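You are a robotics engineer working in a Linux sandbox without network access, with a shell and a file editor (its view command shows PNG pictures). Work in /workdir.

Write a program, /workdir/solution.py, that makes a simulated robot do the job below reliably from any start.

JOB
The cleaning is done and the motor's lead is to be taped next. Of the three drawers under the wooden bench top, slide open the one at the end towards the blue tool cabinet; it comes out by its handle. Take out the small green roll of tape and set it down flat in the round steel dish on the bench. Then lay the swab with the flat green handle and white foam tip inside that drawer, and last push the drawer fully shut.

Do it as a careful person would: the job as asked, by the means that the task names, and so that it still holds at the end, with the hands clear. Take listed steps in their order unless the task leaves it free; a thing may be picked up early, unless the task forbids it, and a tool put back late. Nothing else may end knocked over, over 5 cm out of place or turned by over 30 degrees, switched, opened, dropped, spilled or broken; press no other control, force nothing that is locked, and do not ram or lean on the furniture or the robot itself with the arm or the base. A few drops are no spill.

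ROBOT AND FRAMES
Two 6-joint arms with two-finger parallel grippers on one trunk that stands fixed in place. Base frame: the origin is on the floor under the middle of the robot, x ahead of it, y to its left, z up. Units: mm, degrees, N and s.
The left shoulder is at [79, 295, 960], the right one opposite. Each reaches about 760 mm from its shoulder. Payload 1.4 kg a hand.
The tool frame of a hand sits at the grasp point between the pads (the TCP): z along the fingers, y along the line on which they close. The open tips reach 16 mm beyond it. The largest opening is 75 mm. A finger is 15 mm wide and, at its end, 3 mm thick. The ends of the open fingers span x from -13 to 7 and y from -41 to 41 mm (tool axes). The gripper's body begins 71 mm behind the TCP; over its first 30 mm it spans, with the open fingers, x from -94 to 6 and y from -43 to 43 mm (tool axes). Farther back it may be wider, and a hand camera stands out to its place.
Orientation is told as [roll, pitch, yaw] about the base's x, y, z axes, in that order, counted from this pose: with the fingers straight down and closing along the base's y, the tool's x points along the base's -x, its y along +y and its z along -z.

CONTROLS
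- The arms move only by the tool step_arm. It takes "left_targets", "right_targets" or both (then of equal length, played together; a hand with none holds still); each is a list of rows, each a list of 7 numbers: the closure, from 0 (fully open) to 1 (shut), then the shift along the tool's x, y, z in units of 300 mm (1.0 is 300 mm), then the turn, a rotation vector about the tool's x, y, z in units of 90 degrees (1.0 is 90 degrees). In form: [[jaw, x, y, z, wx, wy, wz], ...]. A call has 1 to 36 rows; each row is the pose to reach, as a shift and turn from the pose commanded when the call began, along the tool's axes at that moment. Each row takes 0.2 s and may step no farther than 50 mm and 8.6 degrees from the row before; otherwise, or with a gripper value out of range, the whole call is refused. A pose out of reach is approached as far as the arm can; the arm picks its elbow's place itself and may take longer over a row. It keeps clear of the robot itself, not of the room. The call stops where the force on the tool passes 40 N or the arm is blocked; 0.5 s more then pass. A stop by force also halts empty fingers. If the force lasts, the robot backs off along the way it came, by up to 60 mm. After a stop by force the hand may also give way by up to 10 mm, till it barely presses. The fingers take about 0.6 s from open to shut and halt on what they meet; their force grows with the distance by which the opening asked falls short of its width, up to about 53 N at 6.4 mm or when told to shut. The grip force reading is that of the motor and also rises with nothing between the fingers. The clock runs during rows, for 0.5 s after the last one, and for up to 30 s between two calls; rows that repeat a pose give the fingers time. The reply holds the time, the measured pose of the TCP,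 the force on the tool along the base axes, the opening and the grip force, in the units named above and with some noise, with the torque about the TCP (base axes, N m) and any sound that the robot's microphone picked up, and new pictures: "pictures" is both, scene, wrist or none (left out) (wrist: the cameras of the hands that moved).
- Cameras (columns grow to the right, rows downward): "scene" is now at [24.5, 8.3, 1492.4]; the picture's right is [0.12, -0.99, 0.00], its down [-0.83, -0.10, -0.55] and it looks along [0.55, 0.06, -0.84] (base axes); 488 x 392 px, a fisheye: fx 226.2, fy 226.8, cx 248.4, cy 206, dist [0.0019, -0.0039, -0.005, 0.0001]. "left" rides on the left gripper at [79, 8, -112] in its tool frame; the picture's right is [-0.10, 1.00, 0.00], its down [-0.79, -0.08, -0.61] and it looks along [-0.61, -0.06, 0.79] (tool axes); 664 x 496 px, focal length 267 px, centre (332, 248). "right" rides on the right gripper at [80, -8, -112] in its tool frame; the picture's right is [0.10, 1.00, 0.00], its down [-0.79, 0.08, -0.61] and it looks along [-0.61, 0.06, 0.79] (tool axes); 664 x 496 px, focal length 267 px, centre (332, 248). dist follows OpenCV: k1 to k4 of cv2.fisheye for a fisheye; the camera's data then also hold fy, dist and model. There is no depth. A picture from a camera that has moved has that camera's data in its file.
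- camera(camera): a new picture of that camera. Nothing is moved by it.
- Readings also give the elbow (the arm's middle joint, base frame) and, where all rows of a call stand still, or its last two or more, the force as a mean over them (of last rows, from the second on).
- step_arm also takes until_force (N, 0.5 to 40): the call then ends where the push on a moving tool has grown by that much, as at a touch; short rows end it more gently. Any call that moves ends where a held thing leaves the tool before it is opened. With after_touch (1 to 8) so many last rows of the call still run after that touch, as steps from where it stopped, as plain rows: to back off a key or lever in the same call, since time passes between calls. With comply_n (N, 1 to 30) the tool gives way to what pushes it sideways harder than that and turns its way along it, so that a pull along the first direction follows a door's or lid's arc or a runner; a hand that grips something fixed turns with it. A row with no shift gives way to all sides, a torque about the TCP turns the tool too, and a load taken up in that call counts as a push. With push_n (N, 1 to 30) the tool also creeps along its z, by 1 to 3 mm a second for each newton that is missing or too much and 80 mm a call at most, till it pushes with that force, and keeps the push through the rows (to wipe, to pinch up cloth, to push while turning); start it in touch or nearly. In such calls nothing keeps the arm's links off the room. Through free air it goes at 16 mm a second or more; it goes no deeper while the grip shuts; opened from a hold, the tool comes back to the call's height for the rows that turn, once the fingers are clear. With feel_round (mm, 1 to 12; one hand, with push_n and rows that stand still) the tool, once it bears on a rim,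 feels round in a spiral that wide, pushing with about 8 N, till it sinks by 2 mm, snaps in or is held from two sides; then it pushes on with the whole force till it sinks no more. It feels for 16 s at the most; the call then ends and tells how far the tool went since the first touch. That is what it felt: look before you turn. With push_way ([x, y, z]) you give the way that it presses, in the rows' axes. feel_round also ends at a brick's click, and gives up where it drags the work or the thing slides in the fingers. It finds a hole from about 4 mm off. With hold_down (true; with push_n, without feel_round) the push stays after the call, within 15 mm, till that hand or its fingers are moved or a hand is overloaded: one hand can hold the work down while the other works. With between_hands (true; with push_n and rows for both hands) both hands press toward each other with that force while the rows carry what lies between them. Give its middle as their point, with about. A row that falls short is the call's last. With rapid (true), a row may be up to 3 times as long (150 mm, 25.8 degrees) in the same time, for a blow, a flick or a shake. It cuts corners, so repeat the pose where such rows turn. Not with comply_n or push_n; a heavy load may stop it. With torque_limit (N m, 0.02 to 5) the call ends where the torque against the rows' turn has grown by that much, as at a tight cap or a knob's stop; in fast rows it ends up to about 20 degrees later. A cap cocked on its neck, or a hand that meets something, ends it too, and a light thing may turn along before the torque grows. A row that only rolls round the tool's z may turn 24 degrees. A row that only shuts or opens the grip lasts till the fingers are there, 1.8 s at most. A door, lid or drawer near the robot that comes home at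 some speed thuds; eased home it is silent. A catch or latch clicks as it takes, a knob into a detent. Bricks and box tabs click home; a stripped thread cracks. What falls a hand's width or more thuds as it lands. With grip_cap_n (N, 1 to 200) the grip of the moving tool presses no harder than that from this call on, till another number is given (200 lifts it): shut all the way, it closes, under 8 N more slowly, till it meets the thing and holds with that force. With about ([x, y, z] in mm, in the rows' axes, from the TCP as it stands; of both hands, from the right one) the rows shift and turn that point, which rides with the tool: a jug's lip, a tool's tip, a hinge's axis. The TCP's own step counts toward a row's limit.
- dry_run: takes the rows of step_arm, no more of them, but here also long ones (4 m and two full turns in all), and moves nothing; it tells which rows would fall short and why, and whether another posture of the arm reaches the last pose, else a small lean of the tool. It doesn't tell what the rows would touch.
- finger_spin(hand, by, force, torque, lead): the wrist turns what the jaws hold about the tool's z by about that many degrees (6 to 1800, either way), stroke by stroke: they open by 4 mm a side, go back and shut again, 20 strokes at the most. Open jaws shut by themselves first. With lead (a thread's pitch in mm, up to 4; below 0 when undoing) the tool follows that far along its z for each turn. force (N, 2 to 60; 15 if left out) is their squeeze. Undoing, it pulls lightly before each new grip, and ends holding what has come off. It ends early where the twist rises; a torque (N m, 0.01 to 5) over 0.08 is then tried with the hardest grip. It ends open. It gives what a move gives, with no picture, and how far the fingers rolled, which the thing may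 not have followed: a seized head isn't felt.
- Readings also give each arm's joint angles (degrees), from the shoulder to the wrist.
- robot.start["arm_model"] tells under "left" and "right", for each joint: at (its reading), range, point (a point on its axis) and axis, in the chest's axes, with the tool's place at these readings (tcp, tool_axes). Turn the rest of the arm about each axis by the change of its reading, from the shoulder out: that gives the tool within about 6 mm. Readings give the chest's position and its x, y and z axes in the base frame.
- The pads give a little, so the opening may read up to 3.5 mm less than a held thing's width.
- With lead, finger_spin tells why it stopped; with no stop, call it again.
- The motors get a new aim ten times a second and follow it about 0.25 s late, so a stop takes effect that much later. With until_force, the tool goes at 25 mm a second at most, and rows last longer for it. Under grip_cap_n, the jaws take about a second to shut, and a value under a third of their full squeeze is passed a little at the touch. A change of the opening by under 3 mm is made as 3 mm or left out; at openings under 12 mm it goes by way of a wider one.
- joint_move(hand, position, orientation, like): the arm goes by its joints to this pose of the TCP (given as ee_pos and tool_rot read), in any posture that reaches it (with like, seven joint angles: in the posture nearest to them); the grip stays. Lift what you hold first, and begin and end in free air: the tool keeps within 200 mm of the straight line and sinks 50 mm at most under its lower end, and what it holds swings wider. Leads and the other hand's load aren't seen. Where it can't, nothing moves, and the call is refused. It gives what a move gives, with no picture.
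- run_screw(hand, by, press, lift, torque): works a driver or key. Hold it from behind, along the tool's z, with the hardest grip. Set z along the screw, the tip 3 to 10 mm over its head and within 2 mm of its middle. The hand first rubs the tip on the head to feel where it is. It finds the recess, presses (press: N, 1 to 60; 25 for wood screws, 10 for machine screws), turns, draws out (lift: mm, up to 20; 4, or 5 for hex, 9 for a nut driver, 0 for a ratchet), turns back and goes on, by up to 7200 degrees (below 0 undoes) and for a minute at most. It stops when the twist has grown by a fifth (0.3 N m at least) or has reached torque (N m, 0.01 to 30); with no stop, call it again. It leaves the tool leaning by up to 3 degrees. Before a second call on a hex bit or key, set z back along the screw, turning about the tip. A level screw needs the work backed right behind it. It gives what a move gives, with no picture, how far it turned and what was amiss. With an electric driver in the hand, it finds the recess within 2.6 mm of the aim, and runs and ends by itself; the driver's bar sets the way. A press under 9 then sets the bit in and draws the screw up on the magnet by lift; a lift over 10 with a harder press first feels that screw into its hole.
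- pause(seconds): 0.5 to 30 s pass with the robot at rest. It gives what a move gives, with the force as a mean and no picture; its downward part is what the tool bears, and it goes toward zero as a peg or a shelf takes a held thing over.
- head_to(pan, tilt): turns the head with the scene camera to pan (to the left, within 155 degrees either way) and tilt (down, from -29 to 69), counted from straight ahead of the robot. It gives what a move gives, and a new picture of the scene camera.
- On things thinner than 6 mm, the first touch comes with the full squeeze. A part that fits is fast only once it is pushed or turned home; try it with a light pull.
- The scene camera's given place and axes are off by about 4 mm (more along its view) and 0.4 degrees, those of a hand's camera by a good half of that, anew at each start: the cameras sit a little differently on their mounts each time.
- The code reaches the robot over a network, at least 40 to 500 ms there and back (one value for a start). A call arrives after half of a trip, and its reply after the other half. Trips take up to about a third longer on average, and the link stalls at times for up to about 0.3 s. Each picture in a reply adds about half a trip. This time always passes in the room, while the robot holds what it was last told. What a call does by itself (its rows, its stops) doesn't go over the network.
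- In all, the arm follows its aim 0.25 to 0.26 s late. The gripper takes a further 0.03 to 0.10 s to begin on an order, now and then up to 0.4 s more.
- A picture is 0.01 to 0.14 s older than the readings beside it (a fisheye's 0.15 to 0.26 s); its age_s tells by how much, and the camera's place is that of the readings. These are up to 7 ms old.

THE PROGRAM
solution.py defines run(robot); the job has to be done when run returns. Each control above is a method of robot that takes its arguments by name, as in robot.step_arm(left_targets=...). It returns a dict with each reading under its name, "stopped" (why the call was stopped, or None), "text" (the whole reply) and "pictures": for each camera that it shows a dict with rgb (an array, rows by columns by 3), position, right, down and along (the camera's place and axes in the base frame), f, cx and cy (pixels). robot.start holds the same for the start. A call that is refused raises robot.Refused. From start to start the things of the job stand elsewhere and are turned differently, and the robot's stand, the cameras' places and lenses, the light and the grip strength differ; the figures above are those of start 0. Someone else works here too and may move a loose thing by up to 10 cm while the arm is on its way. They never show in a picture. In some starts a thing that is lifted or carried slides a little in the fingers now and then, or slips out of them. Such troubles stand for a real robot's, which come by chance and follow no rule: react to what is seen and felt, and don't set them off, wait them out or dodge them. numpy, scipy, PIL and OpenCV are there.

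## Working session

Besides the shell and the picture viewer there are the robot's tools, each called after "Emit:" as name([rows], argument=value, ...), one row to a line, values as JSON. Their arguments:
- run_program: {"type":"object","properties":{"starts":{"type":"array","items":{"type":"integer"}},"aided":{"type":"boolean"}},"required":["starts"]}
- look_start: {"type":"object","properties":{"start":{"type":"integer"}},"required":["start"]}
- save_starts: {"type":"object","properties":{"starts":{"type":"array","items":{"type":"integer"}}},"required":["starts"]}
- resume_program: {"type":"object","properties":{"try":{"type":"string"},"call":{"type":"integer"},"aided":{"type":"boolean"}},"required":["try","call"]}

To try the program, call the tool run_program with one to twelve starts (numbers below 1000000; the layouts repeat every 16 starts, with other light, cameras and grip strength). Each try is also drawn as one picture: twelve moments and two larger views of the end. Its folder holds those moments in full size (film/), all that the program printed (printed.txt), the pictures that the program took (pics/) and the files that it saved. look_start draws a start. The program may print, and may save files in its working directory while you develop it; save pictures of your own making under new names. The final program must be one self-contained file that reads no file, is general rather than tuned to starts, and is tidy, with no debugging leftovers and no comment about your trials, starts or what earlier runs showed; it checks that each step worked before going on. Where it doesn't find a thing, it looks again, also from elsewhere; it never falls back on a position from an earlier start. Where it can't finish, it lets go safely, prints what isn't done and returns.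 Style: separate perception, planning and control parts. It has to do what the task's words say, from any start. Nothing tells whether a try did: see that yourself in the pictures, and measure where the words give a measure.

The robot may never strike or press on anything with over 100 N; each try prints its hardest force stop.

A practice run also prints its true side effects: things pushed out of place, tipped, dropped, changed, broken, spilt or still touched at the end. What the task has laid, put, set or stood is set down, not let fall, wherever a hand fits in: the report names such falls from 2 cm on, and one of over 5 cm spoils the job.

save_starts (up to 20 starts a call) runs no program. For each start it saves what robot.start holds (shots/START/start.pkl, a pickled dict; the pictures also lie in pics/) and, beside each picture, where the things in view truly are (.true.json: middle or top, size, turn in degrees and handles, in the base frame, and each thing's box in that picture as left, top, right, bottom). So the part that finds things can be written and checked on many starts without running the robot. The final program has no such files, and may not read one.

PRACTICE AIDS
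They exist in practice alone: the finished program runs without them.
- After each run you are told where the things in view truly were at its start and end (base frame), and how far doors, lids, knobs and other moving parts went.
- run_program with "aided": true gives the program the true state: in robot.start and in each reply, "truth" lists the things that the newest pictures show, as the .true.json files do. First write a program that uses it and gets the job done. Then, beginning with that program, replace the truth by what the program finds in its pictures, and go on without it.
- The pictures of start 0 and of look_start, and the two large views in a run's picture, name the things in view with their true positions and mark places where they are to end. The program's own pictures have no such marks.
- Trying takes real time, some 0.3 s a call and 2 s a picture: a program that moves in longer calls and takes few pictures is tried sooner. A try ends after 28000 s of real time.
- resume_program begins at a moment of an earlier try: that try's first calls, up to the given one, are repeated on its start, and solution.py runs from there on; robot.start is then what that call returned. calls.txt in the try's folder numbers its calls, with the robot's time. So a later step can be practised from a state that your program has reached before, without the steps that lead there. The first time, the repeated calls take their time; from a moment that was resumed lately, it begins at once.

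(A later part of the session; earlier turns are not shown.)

```bash
cd /workdir && cat src/20_perception.py
```

```text
# ======================================================================================
# Perception: pictures
# ======================================================================================
# Colours are kept as logarithms, so that shade and exposure change only the first of them.

LIGHT, WARMTH, GREEN = range(3)


def ramp(values, low, high):
    return np.clip((values - low) / (high - low), 0, 1)


def soft(values, scale):
    return values / (np.abs(values) + scale)


def log_colours(rgb):
    red, green, blue = np.moveaxis(np.log(cv2.GaussianBlur(np.float32(rgb), (0, 0), 0.7) + 8), -1, 0)
    return np.dstack([(red + green + blue) / 3, red - blue, green - (red + blue) / 2])


def colour_cast(pictures):
    """The tint of the grey walls and floor, which fill most of the pictures."""
    lit = [log_colours(picture["rgb"])[(picture["rgb"].min(-1) > 40) & (picture["rgb"].max(-1) < 235)]
           for picture in pictures]
    return np.median(np.concatenate(lit), 0) * [0, 1, 1]


class View:
    """A picture with its camera. Colours are NaN where the room is not seen."""

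    def __init__(self, picture, cast=0.0):
        self.position = np.array(picture["position"], float)
        axes = np.array([picture["right"], picture["down"], picture["along"]], float).T
        self.axes = Rotation.from_matrix(axes).as_matrix()
        self.focal = np.array([picture["f"], picture.get("fy", picture["f"])])
        self.centre = np.array([picture["cx"], picture["cy"]])
        self.distortion = picture["dist"] if picture.get("model") == "fisheye" else None
        self.colours = np.float32(log_colours(picture["rgb"]) - cast)
        if self.distortion is not None:
            rows, columns = np.indices(self.colours.shape[:2])
            self.colours[np.hypot(columns - self.centre[0], rows - self.centre[1])
                         > 0.48 * self.colours.shape[1]] = np.nan

    def stretch(self, angle):
        return 1 + sum(k * angle**(2 * i + 2) for i, k in enumerate(self.distortion))

    def project(self, points):
        local = (points - self.position) @ self.axes
        if self.distortion is None:
            return local[..., :2] / np.maximum(local[..., 2:], 1.0) * self.focal + self.centre
        aside = np.maximum(np.linalg.norm(local[..., :2], axis=-1, keepdims=True), 1e-9)
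        angle = np.arctan2(aside, local[..., 2:])
        return local[..., :2] / aside * angle * self.stretch(angle) * self.focal + self.centre

    def ray(self, pixel):
        offset = (np.asarray(pixel, float) - self.centre) / self.focal
        if self.distortion is None:
            return self.axes @ unit([*offset, 1.0])
        bent = max(np.linalg.norm(offset), 1e-9)
        angle = bent / self.stretch(bent)
        return self.axes @ [*(offset / bent * np.sin(angle)), np.cos(angle)]

    def sample(self, pixels):
        flat = np.float32(pixels).reshape(-1, 2)
        padded = np.vstack([flat, np.zeros((-len(flat) % 1024, 2), np.float32)]).reshape(-1, 1024, 2)
        colours = cv2.remap(self.colours, padded, None, cv2.INTER_LINEAR, borderValue=(np.nan,) * 3)
        return colours.reshape(-1, 3)[:len(flat)].reshape(pixels.shape[:-1] + (3,))

    def hide(self, bodies, margin=3):
        """Blanks what lies behind convex bodies, each given by points in space."""
        mask = np.zeros(self.colours.shape[:2], np.uint8)
        for points in bodies:
            pixels = np.clip(self.project(points), -5000, 5000)
            cv2.fillConvexPoly(mask, cv2.convexHull(np.int32(np.round(pixels))), 1)
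        self.colours[ndimage.binary_dilation(mask, iterations=margin)] = np.nan
        return self


def box_corners(low, high):
    return np.array(list(product(*zip(low, high))), float)


def circle(radius, height=0.0, count=48):
    return radius * direction(np.arange(count) * 360.0 / count) + height * UP


TAPE_SOLID = np.vstack([circle(TAPE_RADIUS, sign * TAPE_HEIGHT / 2) for sign in (-1, 1)])
SWAB_HANDLE_SOLID = np.vstack([
    box_corners(np.array([-SWAB_HALF, -SWAB_WIDTH / 2, -SWAB_HEIGHT / 2]) + bevel,
                np.array([SWAB_NECK, SWAB_WIDTH / 2, SWAB_HEIGHT / 2]) - bevel)
    for bevel in 1.8 * (1 - np.eye(3))])


def scene_view(picture, cast, postures):
    """A view of the head's camera, without the robot's own parts."""
    view = View(picture, cast)
    bodies = [box_corners((x, y, 850.0), (x + 80.0, y + 85.0, PLATE[1][2]))
              for x in (-80.0, 0.0, 80.0) for y in np.arange(-425.0, 425.0, 85.0)]
    for side in SIDES:
        for centre, radius in zip(*body_balls(side, postures[side])):
            bodies.append(centre + circle(1.2 * radius + 6.0, count=10) @ view.axes.T)
    return view.hide(bodies, margin=2)


def hand_view(picture, pose, opening, load=None):
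    """A view of a hand's camera, without the gripper and what it holds."""
    fingers = finger_balls(opening)
    parts = [fingers[sign * fingers[:, 1] > 0, :3] for sign in (-1, 1)]
    parts += [box_corners((-94, -75, -150), (6, 75, -58))] + ([] if load is None else [load])
    return View(picture).hide([pose.place(part) for part in parts], margin=7)


class TopView:
    """A level rectangle of the bench frame as seen from above, pieced together from views."""

    def __init__(self, views, bench, us, vs, height, step=3.0):
        self.bench, self.step = bench, step
        self.u, self.v = np.meshgrid(np.arange(*us, step), np.arange(*vs, step))
        self.points = bench.to_base(np.dstack([self.u, self.v, np.full(self.u.shape, height)]))
        self.colours = np.full(self.points.shape, np.nan, np.float32)
        best = np.full(self.u.shape, -np.inf)
        for view in views:
            colours = view.sample(view.project(self.points))
            facing = unit(self.points - view.position) @ view.axes[:, 2]
            better = np.isfinite(colours[..., 0]) & (facing > best)
            self.colours[better], best[better] = colours[better], facing[better]
        self.light, self.warmth, self.green = np.moveaxis(self.colours, -1, 0)
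        self.seen = np.isfinite(self.light)

    def cropped(self, box):
        part = copy(self)
        for name in ("u", "v", "points", "colours", "light", "warmth", "green", "seen"):
            setattr(part, name, getattr(self, name)[box])
        return part

    def mean_under(self, evidence, shape, extent, least_seen=0.55):
        """Mean of the evidence under a shape laid at each place; NaN where it is mostly unseen."""
        offsets = np.arange(-int(extent / self.step), int(extent / self.step) + 1) * self.step
        kernel = np.float32(shape(*np.meshgrid(offsets, offsets)))
        total, share = (cv2.filter2D(np.float32(image), -1, kernel / kernel.sum(),
                                     borderType=cv2.BORDER_CONSTANT)
                        for image in (np.nan_to_num(evidence), self.seen))
        return np.where(share > least_seen, total / np.maximum(share, 0.01), np.nan)

    def peak(self, score):
        """The best score and its place, as the middle of the plateau around it."""
        score = np.nan_to_num(score, nan=-1.0)
        index = np.unravel_index(score.argmax(), score.shape)
        near = radial_distance(self.points, self.points[index]) < 20.0
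        weights = np.maximum(score - score[index] + 0.06, 0) * near
        return score[index], np.average(self.points.reshape(-1, 3), 0, weights.ravel())


def annulus(inner, outer):
    return lambda u, v: (np.hypot(u, v) >= inner) & (np.hypot(u, v) <= outer)


def sector(inner, outer, angle):
    return lambda u, v: annulus(inner, outer)(u, v) & (np.abs(wrap(np.degrees(np.arctan2(v, u)) - angle)) < 45)


def strip(start, end, inner, outer, angle):
    """Both sides of a line through the origin, between distances along it and from it."""
    def shape(u, v):
        along, aside, _ = np.moveaxis(np.dstack([u, v, u]) @ turn("z", angle), -1, 0)
        return (along >= start) & (along <= end) & (np.abs(aside) >= inner) & (np.abs(aside) <= outer)
    return shape


# ======================================================================================
# Perception: the bench and the cabinet, from the head's camera
# ======================================================================================

def woodenness(top):
    return (ramp(top.warmth, 0.08, 0.2) * ramp(top.warmth, 0.8, 0.6)
            * ramp(top.light, *(np.nanmedian(top.light) - [0.9, 0.5])))


def lit_wood(top):
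    return np.exp(top.light) * ramp(top.warmth, 0.0, 0.35)


def find_bench(views):
    """The bench as if the job's drawer were the right one, or None."""
    step, rim = 12.0, 60.0
    top = TopView(views, Bench(np.zeros(3), 90.0), (-1800, 1812), (-1800, 1812), BENCH_TOP, step)
    evidence = np.float32(np.nan_to_num(woodenness(top) - 0.4))
    middle = (len(evidence) // 2,) * 2
    best = (-np.inf, None)
    for heading in range(0, 360, 2):
        upright = cv2.warpAffine(evidence, cv2.getRotationMatrix2D(middle, heading - 90, 1.0),
                                 evidence.shape)
        inner, outer = (cv2.boxFilter(upright, -1, (int((BENCH_LENGTH + grow) / step) | 1,
                                                    int((BENCH_DEPTH + grow) / step) | 1),
                                      normalize=False) for grow in (0, 2 * rim))
        score = np.where(top.v > BENCH_DEPTH / 2, inner - 1.5 * (outer - inner), -np.inf)
        index = np.unravel_index(score.argmax(), score.shape)
        if score[index] > best[0]:
            origin = [top.u[index] + DRAWER_PITCH, top.v[index] - BENCH_DEPTH / 2 - BENCH_EDGE, 0.0]
            best = score[index], Bench(turn("z", heading - 90) @ origin, float(heading))
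    if best[0] * step**2 < 0.2 * BENCH_LENGTH * BENCH_DEPTH:
        return None
    return best[1]


def find_cabinet(views, bench):
    """Roughly where the largest blue piece of furniture stands, or None."""
    left, right = bench.span
    best = (1500, None)
    for view in views:
        warmth, green = view.colours[..., WARMTH], view.colours[..., GREEN]
        blue = ndimage.binary_opening((warmth < -0.55) & (green > -0.03))
        solid = ndimage.binary_opening(ndimage.binary_closing(blue, iterations=4), iterations=7)
        labels, count = ndimage.label(solid)
        for label in range(1, count + 1):
            pixels = np.argwhere(labels == label)[:, ::-1]
            ray = view.ray(pixels.mean(0))
            place = view.position + ray * (view.position[2] - 500.0) / max(-ray[2], 0.25)
            u, v, _ = bench.to_bench(place)
            if len(pixels) > best[0] and not (left < u < right and -100 < v < BENCH_DEPTH):
                best = len(pixels), place
    return best[1]


def bench_towards(bench, place):
    """The bench told by the drawer at the end towards a place."""
    if bench.to_bench(place)[0] > np.mean(bench.span):
        return bench
    return Bench(bench.to_base([-2 * DRAWER_PITCH, 0, 0]), bench.heading, -1)


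def sharpen_bench(views, bench):
    """Sets the bench frame by the top's front edge and by its end next to the drawer."""
    left, right = bench.span
    top = TopView(views, bench, (left + 60, right - 30), (BENCH_EDGE - 60, BENCH_EDGE + 60),
                  BENCH_TOP, 2.0)
    rise = np.nan_to_num(ndimage.gaussian_filter(lit_wood(top), (1.5, 5), order=(1, 0)))
    rise = np.maximum(rise, 0) / (rise.max(0) + 0.2)
    slopes, offsets = np.meshgrid(np.arange(-0.07, 0.07, 0.002), np.arange(-40.0, 40.0, 1.0))
    us = top.u[0, ::5]
    rows = (60.0 + offsets[..., None] + slopes[..., None] * us) / top.step
    columns = np.broadcast_to(np.arange(len(us)) * 5.0, rows.shape)
    best = ndimage.map_coordinates(rise, [rows, columns], order=1).sum(-1).argmax()
    bench = replace(bench, origin=bench.to_base([0, offsets.flat[best], 0]),
                    heading=bench.heading + np.degrees(np.arctan(slopes.flat[best])))
    end = bench.span[bench.end > 0]
    top = TopView(views, bench, (end - 70, end + 70), (BENCH_EDGE + 20, 380), BENCH_TOP, 2.0)
    profile = np.ma.median(np.ma.masked_invalid(lit_wood(top)), 0).filled(np.nan)
    fall = np.nan_to_num(-bench.end * ndimage.gaussian_filter1d(profile, 2.0, order=1))
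    shift = top.u[0, fall.argmax()] - end if fall.max() > 1.0 else 0.0
    return replace(bench, origin=bench.to_base([shift, 0, 0]))


# ======================================================================================
# Perception: the things and the clutter, from the head's camera
# ======================================================================================
# A thing's pose has its origin in the middle of where it is gripped. The swab's x points
# to its foam tip. The dish's origin is under its middle.

def bench_top_view(views, bench, height):
    return TopView(views, bench, bench.span, (BENCH_EDGE, BENCH_CLEAR_DEPTH + 120), BENCH_TOP + height)


def drawer_top_view(views, bench, opened, height):
    """The drawer's floor, as far as it is pulled out from under the bench top."""
    front = DRAWER_FRONT + DRAWER_PANEL - opened
    return TopView(views, bench, (-DRAWER_INNER_HALF, DRAWER_INNER_HALF),
                   (front, max(BENCH_EDGE + 40, front + 30)), DRAWER_FLOOR + height)


def find_dish(views, bench):
    top = bench_top_view(views, bench, DISH_HEIGHT)
    grey = ramp(top.warmth, 0.27, 0.1) * ramp(top.warmth, -0.6, -0.35)
    dull = ramp(top.green, 0.25, 0.12)
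    score = (top.mean_under(np.maximum(grey * dull, 0.5 * (1 - dull)), annulus(33, DISH_RADIUS - 3), 80)
             - top.mean_under(1 - ramp(top.warmth, 0.1, 0.27), annulus(62, 78), 80, 0.35))
    merit, place = top.peak(score)
    return Pose(place - DISH_HEIGHT * UP, np.eye(3)) if merit > 0.45 else None


def green_patches(top):
    """Small top views around each green patch."""
    labels, _ = ndimage.label(ndimage.binary_opening(top.green > 0.15))
    margin = int(60 / top.step)
    return [top.cropped(tuple(slice(max(side.start - margin, 0), side.stop + margin) for side in box))
            for box in ndimage.find_objects(labels)]


def tape_match(top):
    green = ramp(top.green, 0.08, 0.25)
    sides = [top.mean_under(green, sector(17, TAPE_RADIUS, angle), 50, 0.3) for angle in range(0, 360, 60)]
    score = (0.5 * np.min(sides, 0) + 0.5 * np.mean(sides, 0)
             - 0.8 * top.mean_under(green, annulus(42, 50), 50, 0.2)
             - 0.2 * top.mean_under(green, annulus(0, 9), 50))
    merit, place = top.peak(score)
    return merit, Pose(place, np.eye(3))


def swab_match(top):
    green = ramp(top.green, 0.08, 0.35)
    around = np.nan_to_num(top.mean_under(top.light, annulus(22, 36), 36, 0.2), nan=9.0)
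    white = ramp(top.light - around, 0.0, 0.3) * ramp(top.warmth, 0.3, 0.15) * (1 - green)
    marks = np.linspace(-SWAB_HALF, SWAB_NECK, 4)
    best = (-np.inf, None)
    for angle in range(0, 360, 5):
        def under(evidence, *sizes):
            return top.mean_under(evidence, strip(*sizes, angle), 80, 0.3)
        thirds = [under(green, start, end, 0, 4.5) for start, end in zip(marks, marks[1:])]
< truncated lines 312-340 >
...        return np.full(self.covered.shape, 1000.0)
        return self.top_view.step * (ndimage.distance_transform_edt(~self.covered)
                                     - ndimage.distance_transform_edt(self.covered))

    def sideways(self, points):
        top = self.top_view
        cells = (top.bench.to_bench(points)[..., 1::-1] - [top.v[0, 0], top.u[0, 0]]) / top.step
        within = np.clip(np.round(cells), 0, np.array(self.covered.shape) - 1).astype(int)
        beyond = top.step * np.linalg.norm(cells - within, axis=-1)
        distance = self.distances[within[..., 0], within[..., 1]]
        return np.where(beyond > top.step, np.hypot(np.maximum(distance, 0), beyond), distance)

    def distance(self, points):
        return column_distance(self.sideways(points), points[..., 2] - self.height)

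    def without(self, points, reach):
        """Leaves out the patch around these points of a thing."""
        cleared = np.min([radial_distance(self.top_view.points, point) for point in points], 0) < reach
        return replace(self, covered=ndimage.binary_opening(self.covered & ~cleared))


def tidy(mask):
    return ndimage.binary_fill_holes(ndimage.binary_closing(
        np.pad(ndimage.binary_opening(mask), 3), iterations=2))[3:-3, 3:-3]


def bench_clutter(views, bench):
    """Whatever on the bench top does not look like the wood around it."""
    top = bench_top_view(views, bench, 5.0)
    wood = np.nan_to_num(woodenness(top)) > 0.5
    weight = ndimage.gaussian_filter(np.float32(wood), 15.0)[..., None] + 1e-6
    usual = ndimage.gaussian_filter(np.where(wood[..., None], top.colours, 0), (15.0, 15.0, 0)) / weight
    odd = (np.abs(top.colours - usual) / [0.5, 0.2, 0.13]).max(-1) > 1
    left, right = bench.span
    inside = (top.v > BENCH_EDGE + 14) & (top.u > left + 14) & (top.u < right - 14)
    return Clutter(top, tidy(odd & inside), BENCH_TOP + BENCH_CLUTTER_HEIGHT)


def drawer_clutter(views, bench, opened):
    """What is darker than the drawer's floor or of another colour; a blue roll of masking tape is low."""
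    top = drawer_top_view(views, bench, opened, 8.0)
    front = top.v[0, 0]
    inside = (np.abs(top.u) < DRAWER_INNER_HALF - 35) & (top.v > front + 25)
    middle = inside & top.seen & (top.v < front + 170)
    if not middle.any():
        return ()
    change = cv2.blur(top.colours, (3, 3)) - np.median(top.colours[middle], 0)
    dark = change[..., LIGHT] < -0.55
    odd = inside & (dark | (np.abs(change[..., WARMTH]) > 0.24) | (np.abs(change[..., GREEN]) > 0.075))
    blue = (change[..., WARMTH] < -0.12) & (change[..., GREEN] < -0.03) & ~dark
    merit, middle = top.peak(top.mean_under(blue, annulus(42, 54), 54))
    roll = radial_distance(top.points, middle) < (78.0 if merit > 0.5 else 0.0)
    return (Clutter(top, tidy(odd & roll), DRAWER_FLOOR + ROLL_HEIGHT),
            Clutter(top, ndimage.binary_opening(tidy(odd & ~roll), iterations=3), DRAWER_FLOOR + DRAWER_CLUTTER_HEIGHT))


# ======================================================================================
# Perception: close looks, from a hand's camera
# ======================================================================================
# An outline is a set of points of a thing, their outward directions in the picture, and
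# a rule that tells how much a pixel looks like that part of the thing. The poses found
# are where the hand has to be read to meet the thing, whatever the arm's own errors.

FREEDOMS, DROOP_LEVER = 9, 260.0


def outward(pixels):
    """Unit normals of a closed line of pixels."""
    normals = unit((np.roll(pixels, -1, 0) - np.roll(pixels, 1, 0))[:, ::-1] * [1, -1] + 1e-9)
    return normals * np.sign(np.sum(normals * (pixels - pixels.mean(0))))


def silhouette(view, pose, solid, count):
    """Points on the outline of a convex body, closer together where it bends."""
    pixels = view.project(pose.place(solid))
    corners = cv2.convexHull(np.float32(pixels), returnPoints=False)[:, 0]
    corners = np.append(corners, corners[0])
    edges = np.diff(pixels[corners], axis=0)
    lengths = np.linalg.norm(edges, axis=1)
    weights = np.append(0, np.cumsum(lengths * np.where(lengths < 0.1 * lengths.sum(), 3.0, 1.0)))
    marks = np.linspace(0, weights[-1], count, endpoint=False)
    points = np.stack([np.interp(marks, weights, axis) for axis in solid[corners].T], 1)
    normals = unit(edges[np.searchsorted(weights, marks, "right") - 1, ::-1] * [1, -1] + 1e-9)
    return points, normals * np.sign(np.sum(normals * view.project(pose.place(points))
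                                            - normals * pixels.mean(0)))


def straight_edge(view, pose, middle, half, outside, count):
    points = middle + np.outer(np.linspace(-1, 1, count + 2)[1:-1], half)
    start, end, beyond = view.project(pose.place([points[0], points[-1], points[0] + outside]))
    normal = unit((end - start)[::-1] * [1, -1] + 1e-9)
    return points, np.tile(normal * np.sign(normal @ (beyond - start)), (count, 1))


def colours_across(view, pixels, normals):
    """The colours just inside and just outside an edge."""
    return view.sample(pixels - 1.5 * normals), view.sample(pixels + 1.5 * normals)


def tape_outline(view, pose):
    """Both edges of the green top face, and the foot and sides of the wall."""
    rings = [circle(TAPE_RADIUS, TAPE_HEIGHT / 2), circle(TAPE_CORE, TAPE_HEIGHT / 2, 24)]
    wall, wall_normals = silhouette(view, pose, TAPE_SOLID, 48)
    low = wall[:, 2] < TAPE_HEIGHT / 2 - 1
    normals = np.vstack([sign * outward(view.project(pose.place(ring)))
                         for ring, sign in zip(rings, (1, -1))] + [wall_normals[low]])

    def likeness(pixels):
        inner, outer = colours_across(view, pixels, normals)
        darker_wall = (inner - outer)[..., LIGHT] * ramp(outer[..., GREEN], 0.05, 0.2)
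        step = np.maximum((inner - outer)[..., GREEN], 0.5 * darker_wall)
        return soft(step, 0.12) * ramp(inner[..., GREEN], 0.05, 0.15)
    return np.vstack(rings + [wall[low]]), normals, likeness


def swab_outline(view, pose):
    points, normals = silhouette(view, pose, SWAB_HANDLE_SOLID, 90)

    def likeness(pixels):
        inner, outer = colours_across(view, pixels, normals)
        return soft((inner - outer)[..., GREEN], 0.08)
    return points, normals, likeness


def dish_outline(view, pose):
    """The rim, inside which the steel is greyer than the wood around the dish."""
    rim = circle(DISH_RADIUS, DISH_HEIGHT, 72)
    normals = outward(view.project(pose.place(rim)))
    around = view.sample(view.project(pose.place(circle(1.5 * DISH_RADIUS))))[:, WARMTH]
    wood = np.nanmedian(around) if np.isfinite(around).any() else np.nan

    def likeness(pixels):
        inner, outer = colours_across(view, pixels, normals)
        step = inner - outer
        return ((0.75 * soft(-step[..., WARMTH], 0.1) + 0.35 * soft(np.abs(step[..., LIGHT]), 0.2))
                * ramp(wood - inner[..., WARMTH], 0.03, 0.15))
    return rim, normals, likeness


def front_outline(view, pose):
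    """The steel bar, the white label and the lower edge of the drawer's dark blue front."""
    across, _, up = np.eye(3)
    flank = HANDLE_RADIUS * unit(np.cross(across, (view.position - pose.position) @ pose.axes))
    label, (half_width, half_height) = np.array([0.0, DRAWER_FRONT, LABEL_Z - HANDLE_Z]), LABEL_HALF
    edges = [([0.0, DRAWER_FRONT, FRONT_LOW - HANDLE_Z], 110.0 * across, up, 20)]
    for sign in (-1, 1):
        edges += [(sign * flank, 52.0 * across, sign * flank, 14),
                  (label + sign * half_height * up, half_width * across, sign * up, 14),
                  (label + sign * half_width * across, half_height * up, sign * across, 8)]
    points, normals = map(np.vstack, zip(*(straight_edge(view, pose, *edge) for edge in edges)))

    def likeness(pixels):
        inner, outer = colours_across(view, pixels, normals)
        step = inner - outer
        return 0.7 * soft(step[..., LIGHT], 0.3) + 0.5 * soft(step[..., WARMTH], 0.15)
    return points, normals, likeness


def rough_matches(view, outline, pose_of, reach):
    """The best of the outlines of some likely poses, each tried at shifts across the picture."""
    guess = pose_of(np.zeros(FREEDOMS))
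    pixel = max((guess.position - view.position) @ view.axes[:, 2], 80.0) / view.focal[0]
    steps = 3.0 * np.arange(-int(reach / pixel / 3), int(reach / pixel / 3) + 1)
    shifts = np.stack(np.meshgrid(steps, steps), -1).reshape(-1, 2)
    remoteness = np.linalg.norm(shifts, axis=1) * pixel / reach
    shifts, remoteness = shifts[remoteness <= 1], remoteness[remoteness <= 1]
    matches = []
    for values in np.random.default_rng(0).normal(size=(48, FREEDOMS)) * np.linspace(0, 1, 48)[:, None]**0.25:
        pose = pose_of(values)
        points, _, likeness = outline(view, pose)
        pixels = (view.project(pose.place(points)) - view.project(pose.position)
                  + view.project(guess.position) + shifts[:, None])
        score = np.nan_to_num(likeness(pixels)).mean(1) - 0.04 * remoteness**2
        matches.append((score.max(), values, points, pixels[score.argmax()]))
    return [optimize.least_squares(
        lambda tried: np.append(0.3 * (view.project(pose_of(tried).place(points)) - pixels), tried),
        values, max_nfev=5).x for _, values, points, pixels in sorted(matches, key=lambda match: -match[0])[:4]]


def refine_match(view, outline, pose_of, values):
    """Draws an outline to the edges near it: its merit, the share that agrees, and the values."""
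    for span in (8.0, 5.0, 3.5, 2.5):
        points, normals, likeness = outline(view, pose_of(values))
        pixels = view.project(pose_of(values).place(points))
        offsets = np.arange(-span, span + 0.1, 0.25)
        scores = likeness(pixels + offsets[:, None, None] * normals)
        seen = np.isfinite(scores).all(0)
        scores = np.nan_to_num(scores) - 0.03 * (offsets[:, None] / span)**2
        found = pixels + offsets[scores.argmax(0), None] * normals
        good = seen & (scores.max(0) > 0.3)
        if good.sum() < 10:
            return -1.0, 0.0, values

        def misses(tried):
            return ((view.project(pose_of(tried).place(points)) - found) * normals).sum(1)

        values = optimize.least_squares(
            lambda tried: np.append(0.4 * span * np.arctan(misses(tried)[good] / (0.5 * span)), tried),
            values, max_nfev=10).x
    agrees = good & (np.abs(misses(values)) < 1.5)
    count = max(seen.sum(), 0.4 * len(seen))
    return scores.max(0)[agrees].sum() / count - 0.004 * values @ values, agrees.sum() / count, values


def fit_outline(view, outline, pose_of, reach):
    """The values that fit the picture, or None; pose_of makes a pose of values of unit spread."""
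    merit, agreeing, values = max((refine_match(view, outline, pose_of, values)
                                   for values in rough_matches(view, outline, pose_of, reach)),
                                  key=lambda match: match[0])
    dbg("   fit", outline.__name__, merit, agreeing, values)
    return values if agreeing > 0.5 else None


@dataclass(frozen=True)
class Sighting:
    """Where a thing lies for one hand, and the turn by which that hand is read askew."""
    pose: Pose
    skew: np.ndarray

    def as_seen_from(self, tool):
        return Pose(tool.position + self.skew @ (self.pose.position - tool.position), self.skew @ self.pose.axes)


def sight(view, tool, outline, expected, doubt=1.0, spin=0.0, lean=0.0):
    """A new sighting of a thing near an expected one, or None.

    The hand droops about a point behind it. The thing may lie aside, spun or leaning."""
    guess = expected.as_seen_from(tool)
    pivot = tool.position - DROOP_LEVER * tool.axes[:, 2] * [1, 1, 0]

    def droop(values):
        return rotation_matrix(doubt * 3.5 * values[:3])

    def pose_of(values):
        moved = guess.position + doubt * values[3:6] * [12.0, 12.0, 4.0 + 0.5 * lean]
        return Pose(pivot + droop(values) @ (moved - pivot),
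                    droop(values) @ guess.axes @ rotation_matrix(doubt * values[6:] * [lean, lean, spin]))

    values = fit_outline(view, outline, pose_of, 45.0 * doubt)
    if values is None:
        return None
    found, skew = pose_of(values), droop(values) @ expected.skew
    return Sighting(Pose(tool.position + skew.T @ (found.position - tool.position), skew.T @ found.axes), skew)


def sight_held(view, tool, outline, hold):
    """How a thing sits between the pads, which let it slide and turn only along them, or None."""
    def pose_of(values):
        return Pose(tool.place(hold.position * [1, 0, 1] + values[:3] * [5.0, 1.2, 5.0]),
                    tool.axes @ rotation_matrix(values[3:6] * [2.5, 8.0, 2.5]) @ hold.axes)

    values = fit_outline(view, outline, pose_of, 14.0)
    return None if values is None else pose_of(values).relative_to(tool)


def search_dish(view, tool, expected):
    """Looks for the dish at its expected place and then in a ring around it."""
    for shift in (np.zeros(3), *circle(75.0, count=7)):
        seen = sight(view, tool, dish_outline, replace(expected, pose=expected.pose.shifted(shift)))
        seen = seen and sight(view, tool, dish_outline, seen, doubt=0.4)
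        if seen and -20.0 < seen.pose.position[2] - BENCH_TOP < 50.0:
            return seen
    return None


# ======================================================================================
# Perception: the two loose things
# ======================================================================================

@dataclass(frozen=True, eq=False)
class Thing:
    name: str
    match: Callable          # finds it in a top view
    least_match: float
    seen_at: float           # height at which it shows in a top view
    outline: Callable        # finds it close up
    spin: float              # doubt about its heading
    marks: np.ndarray        # points of it that a hand's camera should see
    balls: np.ndarray        # what it fills
    rest: float              # height of its origin as it lies
    width: float             # between the pads
    opening: float           # of the fingers that come for it
    gripped_at: np.ndarray   # its origin in the tool frame
    least_tilt: float        # of the tool that holds it
    most_slant: float        # of itself when it is set down
    is_round: bool


TAPE = Thing(
    "tape", tape_match, 0.55, 15.0, tape_outline, 0.0, circle(TAPE_RADIUS, TAPE_HEIGHT / 2, 10),
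    np.vstack([np.c_[circle(TAPE_RADIUS - 5, z, 12), np.full(12, 5.0)] for z in (-4.5, 4.5)]),
    TAPE_HEIGHT / 2, 2 * TAPE_RADIUS, FULL_OPENING, np.array([-2.0, 0.0, 9.0]), -30.0, 30.0, True)
SWAB = Thing(
    "swab", swab_match, 0.85, 7.0, swab_outline, 5.0,
    np.outer(np.linspace(-50, 50, 5), [1, 0, 0]) + 4 * UP,
    np.array([(x, y, 0.0, 6.0) for x in np.linspace(6 - SWAB_HALF, SWAB_HALF - 6, 9) for y in (-4, 4)]),
    6.0, SWAB_WIDTH, 36.0, np.array([0.0, 0.0, 11.0]), -20.0, 10.0, False)
```

```bash
cd /workdir && sed -n 305,345p src/20_perception.py
```

```text
    white = ramp(top.light - around, 0.0, 0.3) * ramp(top.warmth, 0.3, 0.15) * (1 - green)
    marks = np.linspace(-SWAB_HALF, SWAB_NECK, 4)
    best = (-np.inf, None)
    for angle in range(0, 360, 5):
        def under(evidence, *sizes):
            return top.mean_under(evidence, strip(*sizes, angle), 80, 0.3)
        thirds = [under(green, start, end, 0, 4.5) for start, end in zip(marks, marks[1:])]
        score = (0.5 * np.min(thirds, 0) + 0.5 * np.mean(thirds, 0)
                 - 1.5 * under(green, -SWAB_HALF, SWAB_NECK, 16, 24)
                 + 0.4 * np.nan_to_num(under(white, SWAB_NECK + 3, SWAB_HALF - 3, 0, 7)))
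        if np.nan_to_num(score, nan=-1.0).max() > best[0]:
            merit, place = top.peak(score)
            best = merit, Pose(place, top.bench.axes @ turn("z", angle))
    return best


def find_thing(thing, views, bench, opened):
    """The pose of the tape or the swab on the bench top or in the drawer, or None."""
    tops = [bench_top_view(views, bench, thing.seen_at)]
    tops += [drawer_top_view(views, bench, opened, thing.seen_at)] if opened else []
    matches = [thing.match(patch) for top in tops for patch in green_patches(top)]
    merit, pose = max(matches, key=lambda match: match[0], default=(0.0, None))
    return pose.shifted((thing.rest - thing.seen_at) * UP) if merit > thing.least_match else None


@dataclass(frozen=True)
class Clutter:
    """Things on a level surface: the distance to them at each place, and their height."""
    top_view: TopView
    covered: np.ndarray
    height: float

    @cached_property
    def distances(self):
        if not self.covered.any():
            return np.full(self.covered.shape, 1000.0)
        return self.top_view.step * (ndimage.distance_transform_edt(~self.covered)
                                     - ndimage.distance_transform_edt(self.covered))

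    def sideways(self, points):
        top = self.top_view
```

```bash
cd /workdir && sed -n 1,330p src/30_plan.py
```

```text
# ======================================================================================
# Planning: clearances and paths
# ======================================================================================

TUCKED_RADIUS = 440.0


def tucked(azimuth):
    """A posture with the hand high and near its shoulder."""
    return np.array([azimuth, 8.0, 92.0, 76.0, 0.0, 0.0])


def box_distance(points, low, high):
    low, high = np.asarray(low, float), np.asarray(high, float)
    excess = np.abs(points - (low + high) / 2) - (high - low) / 2
    return np.linalg.norm(np.maximum(excess, 0), axis=-1) + np.minimum(excess.max(-1), 0)


def column_distance(sideways, above):
    """Distance to an upright body, from the distances to its side and to its top."""
    return (np.hypot(np.maximum(sideways, 0), np.maximum(above, 0))
            + np.minimum(np.maximum(sideways, above), 0))


def radial_distance(points, centre):
    return np.hypot(points[..., 0] - centre[0], points[..., 1] - centre[1])


@dataclass(frozen=True)
class World:
    """What an arm has to keep clear of."""
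    postures: dict
    bench: Bench = None
    opened: float = 0.0
    clutter: tuple = ()
    dish: np.ndarray = None
    mishaps: tuple = ()     # tool poses at which something went wrong

    def mishap_costs(self, positions, axes):
        costs = np.zeros(positions.shape[:-1])
        for pose in self.mishaps:
            alike = np.einsum("...ij,ij->...", axes, pose.axes) > 1 + 2 * np.cos(np.radians(20.0))
            costs += 12.0 * (alike & (np.linalg.norm(positions - pose.position, axis=-1) < 40.0))
        return costs

    def furniture_distance(self, points, working=False):
        """Distance to the bench and its drawers. What works may touch the handle and the surfaces."""
        sink = 39.0 if working else 0.0
        local = self.bench.to_bench(points)
        left, right = self.bench.span
        front = DRAWER_FRONT - self.opened
        back = BENCH_EDGE + BENCH_DEPTH
        boxes = [([left, BENCH_EDGE, BENCH_UNDERSIDE], [right, back, BENCH_TOP - sink]),
                 ([left + 20, DRAWER_FRONT, 0], [right - 20, back, BENCH_UNDERSIDE]),
                 ([left, BENCH_CLEAR_DEPTH, 0], [right, back, 1300])]
        bars = [(-self.bench.end * DRAWER_PITCH * k, 0.0) for k in (1, 2)]
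        bars += [] if working else [(0.0, -self.opened)]
        boxes += [([u - HANDLE_HALF - 6, v - 6, HANDLE_Z - 6],
                   [u + HANDLE_HALF + 6, v + DRAWER_FRONT, HANDLE_Z + 6]) for u, v in bars]
        if self.opened > 0:
            outer, inner, low = DRAWER_HALF, DRAWER_INNER_HALF, DRAWER_BOTTOM
            boxes += [([-outer, front, low], [outer, front + DRAWER_PANEL, DRAWER_RIM]),
                      ([-outer, front, low], [-inner, DRAWER_FRONT, DRAWER_RIM]),
                      ([inner, front, low], [outer, DRAWER_FRONT, DRAWER_RIM]),
                      ([-outer, front, low], [outer, DRAWER_FRONT, DRAWER_FLOOR - sink])]
        return np.min([box_distance(local, *box) for box in boxes], 0)

    def things_distance(self, points):
        distance = np.full(points.shape[:-1], np.inf)
        for patch in self.clutter:
            distance = np.minimum(distance, patch.distance(points))
        if self.dish is not None:
            rise = np.clip((points[..., 2] - BENCH_TOP) / DISH_HEIGHT, 0, 1)
            wall = DISH_FLOOR_RADIUS + rise * (DISH_RADIUS - DISH_FLOOR_RADIUS)
            distance = np.minimum(distance, column_distance(
                np.abs(radial_distance(points, self.dish) - wall) - 1,
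                points[..., 2] - BENCH_TOP - DISH_HEIGHT))
        return distance

    def robot_distance(self, side, points):
        """Distance to the trunk and to the other arm."""
        other = SIDES[side == "left"]
        distances = [box_distance(points, *PLATE),
                     radial_distance(points, MAST_AT) - MAST_RADIUS,
                     column_distance(radial_distance(points, (0, 0)) - STAND_RADIUS,
                                     points[..., 2] - PLATE[0][2])]
        distances += [column_distance(radial_distance(points, base) - 50.0,
                                      np.abs(points[..., 2] - 930.0) - 70.0)
                      for base in SHOULDER.values()]
        centres, radii = body_balls(other, self.postures[other])
        large = radii > 4.0
        centres, radii = centres[large], np.maximum(radii[large], 20.0)
        squares = ((points**2).sum(-1)[..., None] - 2 * points @ centres.T + (centres**2).sum(-1))
        distances.append((np.sqrt(np.maximum(squares, 0)) - radii - 10.0).min(-1))
        return np.min(distances, 0)

    def unseen_distance(self, side, points):
        """Distance to the rest of the room: away from the bench, an arm stays drawn in."""
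        left, right = self.bench.span
        in_work_place = -box_distance(self.bench.to_bench(points), [left - 200, -650, 0],
                                      [right + 200, BENCH_DEPTH, 2500])
        return np.maximum(in_work_place, TUCKED_RADIUS - radial_distance(points, SHOULDER[side]))

    def clearances(self, side, postures, opening=FULL_OPENING, load=None, working=False):
        """Least distances of the arm, of the fingers and of a held thing to anything else."""
        joints, positions, axes = arm_frames(side, postures)
        links, link_radii = arm_balls(joints)
        hand, hand_radii = place_balls(hand_balls(side), positions, axes)
        body = np.concatenate([links[:, 3:], hand], 1)
        body_radii = np.concatenate([link_radii[3:], hand_radii])
        far, far_radii = body[:, 10:], body_radii[10:]
        to_upper_arm = (np.linalg.norm(far[:, :, None] - links[:, None, :6], axis=-1)
                        - far_radii[:, None] - link_radii[:6]).min((1, 2))

        def least(points, radii, may_touch):
            distance = np.minimum(self.robot_distance(side, points), self.things_distance(points))
            if self.bench is not None:
                distance = np.min([distance, self.furniture_distance(points, may_touch),
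                                   self.unseen_distance(side, points)], 0)
            return (distance - radii).min(1)

        arm = np.minimum(least(body, body_radii, False), to_upper_arm)
        fingers = least(*place_balls(finger_balls(opening), positions, axes), working)
        held = np.full(len(arm), np.inf)
        if load is not None:
            held = least(*place_balls(load, positions, axes), working)
        return arm, fingers, held


@dataclass(frozen=True)
class Router:
    """Finds clear ways for one arm."""
    world: World
    side: str
    opening: float = FULL_OPENING
    load: np.ndarray = None
    margin: float = 32.0

    def clearance(self, postures):
        return np.min(self.world.clearances(self.side, postures, self.opening, self.load), 0)

    @staticmethod
    def between(start, end):
        count = int(np.abs(end - start).max() / 2.0) + 2
        return np.linspace(start, end, count)

    def is_clear(self, path, ends):
        """Whether a path keeps the margin; next to its ends it may be as tight as they are."""
        needed = np.full(len(path), self.margin)
        for posture, room in ends:
            away = np.abs(path - posture).max(1)
            needed = np.minimum(needed, room - 3.0 + 0.5 * away)
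        return bool(np.all(self.clearance(path) >= needed))

    def straight(self, poses):
        """Postures along straight lines through poses, or None where one is out of reach."""
        parts = []
        for start, end in zip(poses, poses[1:]):
            distance, angle = start.gap(end)
            count = int(max(distance / 10.0, angle / 2.0)) + 2
            postures, room = solve_postures(self.side, *start.towards(end, np.linspace(0, 1, count)))
            if room[1:-1].min(initial=9.0) < min(3.0, *room[[0, -1]]) - 0.5 or np.abs(np.diff(postures, axis=0)).max() > 20:
                return None
            parts.append(postures)
        return np.vstack(parts)

    def direct(self, start, goal, ends):
        """A clear path that is straight for the tool or for the joints, perhaps higher up, or None."""
        first, last = pose_at(self.side, start), pose_at(self.side, goal)
        level = max(first.position[2], last.position[2])
        for lift in (None, 0.0, 50.0, 120.0):
            raised = [] if lift is None else [
                pose.shifted(UP * (level + lift - pose.position[2])) for pose in (first, last)]
            path = self.straight([first, *raised, last])
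            if path is not None and self.is_clear(path, ends):
                return path
            corners = bounded([start, *(posture_for(self.side, pose) for pose in raised), goal])
            path = np.vstack([self.between(a, b) for a, b in zip(corners, corners[1:])])
            if self.is_clear(path, ends):
                return path
        return None

    def route(self, start, goal):
        """A clear path of postures: direct, by way of a tucked posture, or on a detour."""
        ends = [(posture, self.clearance(posture)[0]) for posture in (start, goal)]
        for stops in ([], [tucked(goal[0])], [tucked(start[0])]):
            corners = [start, *stops, goal]
            legs = [self.direct(a, b, ends) for a, b in zip(corners, corners[1:])]
            if all(leg is not None for leg in legs):
                return np.vstack(legs)
        return self.detour(start, goal, ends)

    def detour(self, start, goal, ends):
        """Grows a tree from each end until they meet, then cuts the corners."""
        random = np.random.default_rng(0)
        low = np.maximum(np.minimum(start, goal) - 50, POSTURE_MIN + 4)
        high = np.minimum(np.maximum(start, goal) + 50, POSTURE_MAX - 4)
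        low[2] = max(low[2], 25.0)
        trees = [[[start]], [[goal]]]

        def nearest(tree, posture):
            return min(tree, key=lambda branch: np.linalg.norm(branch[-1] - posture))

        def joins(a, b):
            return self.is_clear(self.between(a, b), ends)

        for count in range(900):
            grown, other = trees[count % 2], trees[1 - count % 2]
            aim = random.uniform(low, high)
            branch = nearest(grown, aim)
            step = branch[-1] + unit(aim - branch[-1]) * random.uniform(8.0, 45.0)
            step = np.clip(step, low, high)
            if not joins(branch[-1], step):
                continue
            grown.append(branch + [step])
            opposite = nearest(other, step)
            if joins(step, opposite[-1]):
                corners = branch + [step] + opposite[::-1]
                return self.shortened(corners[::-1] if count % 2 else corners, joins, random)
        return None

    def shortened(self, corners, joins, random):
        path = np.vstack([self.between(a, b) for a, b in zip(corners, corners[1:])])
        for _ in range(60):
            i, j = np.sort(random.integers(0, len(path), 2))
            if j - i > 2 and joins(path[i], path[j]):
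                path = np.vstack([path[:i], self.between(path[i], path[j]), path[j + 1:]])
        return path


# ======================================================================================
# Planning: the drawer
# ======================================================================================

HANDLE_OPENING, HANDLE_DEPTH, HANDLE_BACK_OFF, HANDLE_LOOK = 44.0, 4.0, 40.0, 70.0
TRAVELS = (310.0, 290.0, 270.0, 250.0, 230.0)
PUSH_BACK_OFF = 50.0


@dataclass(frozen=True)
class Stroke:
    """A tool pose that rides with the drawer, told for the shut drawer, and how far out it leaves it."""
    side: str
    shut: Pose
    end: float

    def pose(self, bench, opened):
        return self.shut.shifted(-opened * bench.inward)


def stroke_scores(world, side, positions, axes, opening, stops, working):
    """The least room and clearance of tool poses, at stops (how far out, how far backed off)."""
    score = np.full(len(axes), np.inf)
    for opened, back in stops:
        moved = positions - opened * world.bench.inward - back * axes[:, :, 2]
        postures, room = solve_postures(side, moved, axes)
        live = (room > 5.0) & (score > 0)
        score[~live] = -1.0
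        if live.any():
            arm, fingers, _ = replace(world, opened=opened).clearances(
                side, postures[live], opening, working=working)
            score[live] = np.min([score[live], room[live], arm - 14.0, 5.0 * fingers], 0)
    return score


def best_stroke(candidates, purpose):
    merit, stroke = max(candidates, key=lambda candidate: candidate[0], default=(-np.inf, None))
    if not np.isfinite(merit):
        raise Setback(f"no arm can {purpose}")
    return stroke


def plan_pull(world):
    """A grip on the handle that can pull the drawer far out and let go of it."""
    bench = world.bench
    tilt, roll, swing = np.array(list(product(range(35, 80, 5), (-90, 90), range(-50, 51, 10))), float).T
    axes = tool_axes(bench.heading, tilt) @ turn("z", roll) @ turn("y", swing)
    positions = bench.handle(0.0) + HANDLE_DEPTH * axes[:, :, 2]
    along_bar = axes @ CAMERA_AXIS @ bench.axes[:, 0]
    flaws = (0.1 * np.abs(swing) + 0.3 * np.abs(tilt - 60) + 20.0 * along_bar**2
             + world.mishap_costs(positions, axes))
    candidates = []
    for side, travel in product(SIDES, TRAVELS):
        corners = bench.to_base([[u, DRAWER_FRONT - travel, 0] for u in (-DRAWER_HALF, DRAWER_HALF)])
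        if radial_distance(np.linspace(*corners, 9), (0, 0)).min() > STAND_RADIUS + 40:
            stops = [(opened, 0.0) for opened in np.linspace(0, travel, 5)]
            stops += [(world.opened, HANDLE_LOOK), (travel, HANDLE_BACK_OFF)]
            score = stroke_scores(world, side, positions, axes, HANDLE_OPENING, stops, True)
            merit = np.where(score > 0, np.minimum(score, 20.0) + 0.25 * travel - flaws, -np.inf)
            best = merit.argmax()
            candidates.append((merit[best], Stroke(side, Pose(positions[best], axes[best]), travel)))
    return best_stroke(candidates, "pull the drawer out")


def plan_push(world):
    """A pose in which shut fingertips push the drawer's front, beside the handle, home or part way."""
    bench = world.bench
    u, tilt, roll, swing = np.array(list(product((-165, -120, 120, 165), range(30, 85, 10), (-90, -45, 0, 45, 90),
                                                 range(-45, 46, 15))), float).T
    axes = tool_axes(bench.heading + swing, tilt) @ turn("z", roll)
    positions = (bench.to_base(np.outer(u, [1, 0, 0]) + [0.0, DRAWER_FRONT, HANDLE_Z + 5.0])
                 - FINGERTIP * axes[:, :, 2])
    flaws = (25.0 * (1 - axes[:, :, 2] @ bench.inward) + 0.03 * np.abs(u)
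             + world.mishap_costs(positions, axes))
    candidates = []
    for side, end in product(SIDES, (0.0, 120.0) if world.opened > 200.0 else (0.0,)):
        stops = [(opened, 16.0) for opened in np.linspace(end, world.opened, 5)]
        score = stroke_scores(world, side, positions, axes, 0.0, stops + [(world.opened, PUSH_BACK_OFF)], False)
        score = np.minimum(score, solve_postures(side, positions + (20.0 - end) * bench.inward, axes)[1])
        merit = np.where(score > 0, np.minimum(score, 30.0) - flaws - 0.1 * end, -np.inf)
        best = merit.argmax()
        candidates.append((merit[best], Stroke(side, Pose(positions[best], axes[best]), end)))
    return best_stroke(candidates, "push the drawer shut")


# ======================================================================================
# Planning: taking things and setting them down
# ======================================================================================
# The tool comes straight down on a place, with its fingers closing on a level line. A
# thing keeps its angle to the tool, so it is set down at about the tilt it was taken at.

TILTS = np.arange(-30.0, 66.0, 5.0)
HEADINGS = np.arange(0.0, 360.0, 15.0)
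STRAIGHT_RISE, HOVERS = 35.0, (70.0, 90.0, 110.0, 130.0)
RELEASE_GAP = 7.0      # by which the fingers part to let go
REST_COST = 12.0


@dataclass(frozen=True)
```

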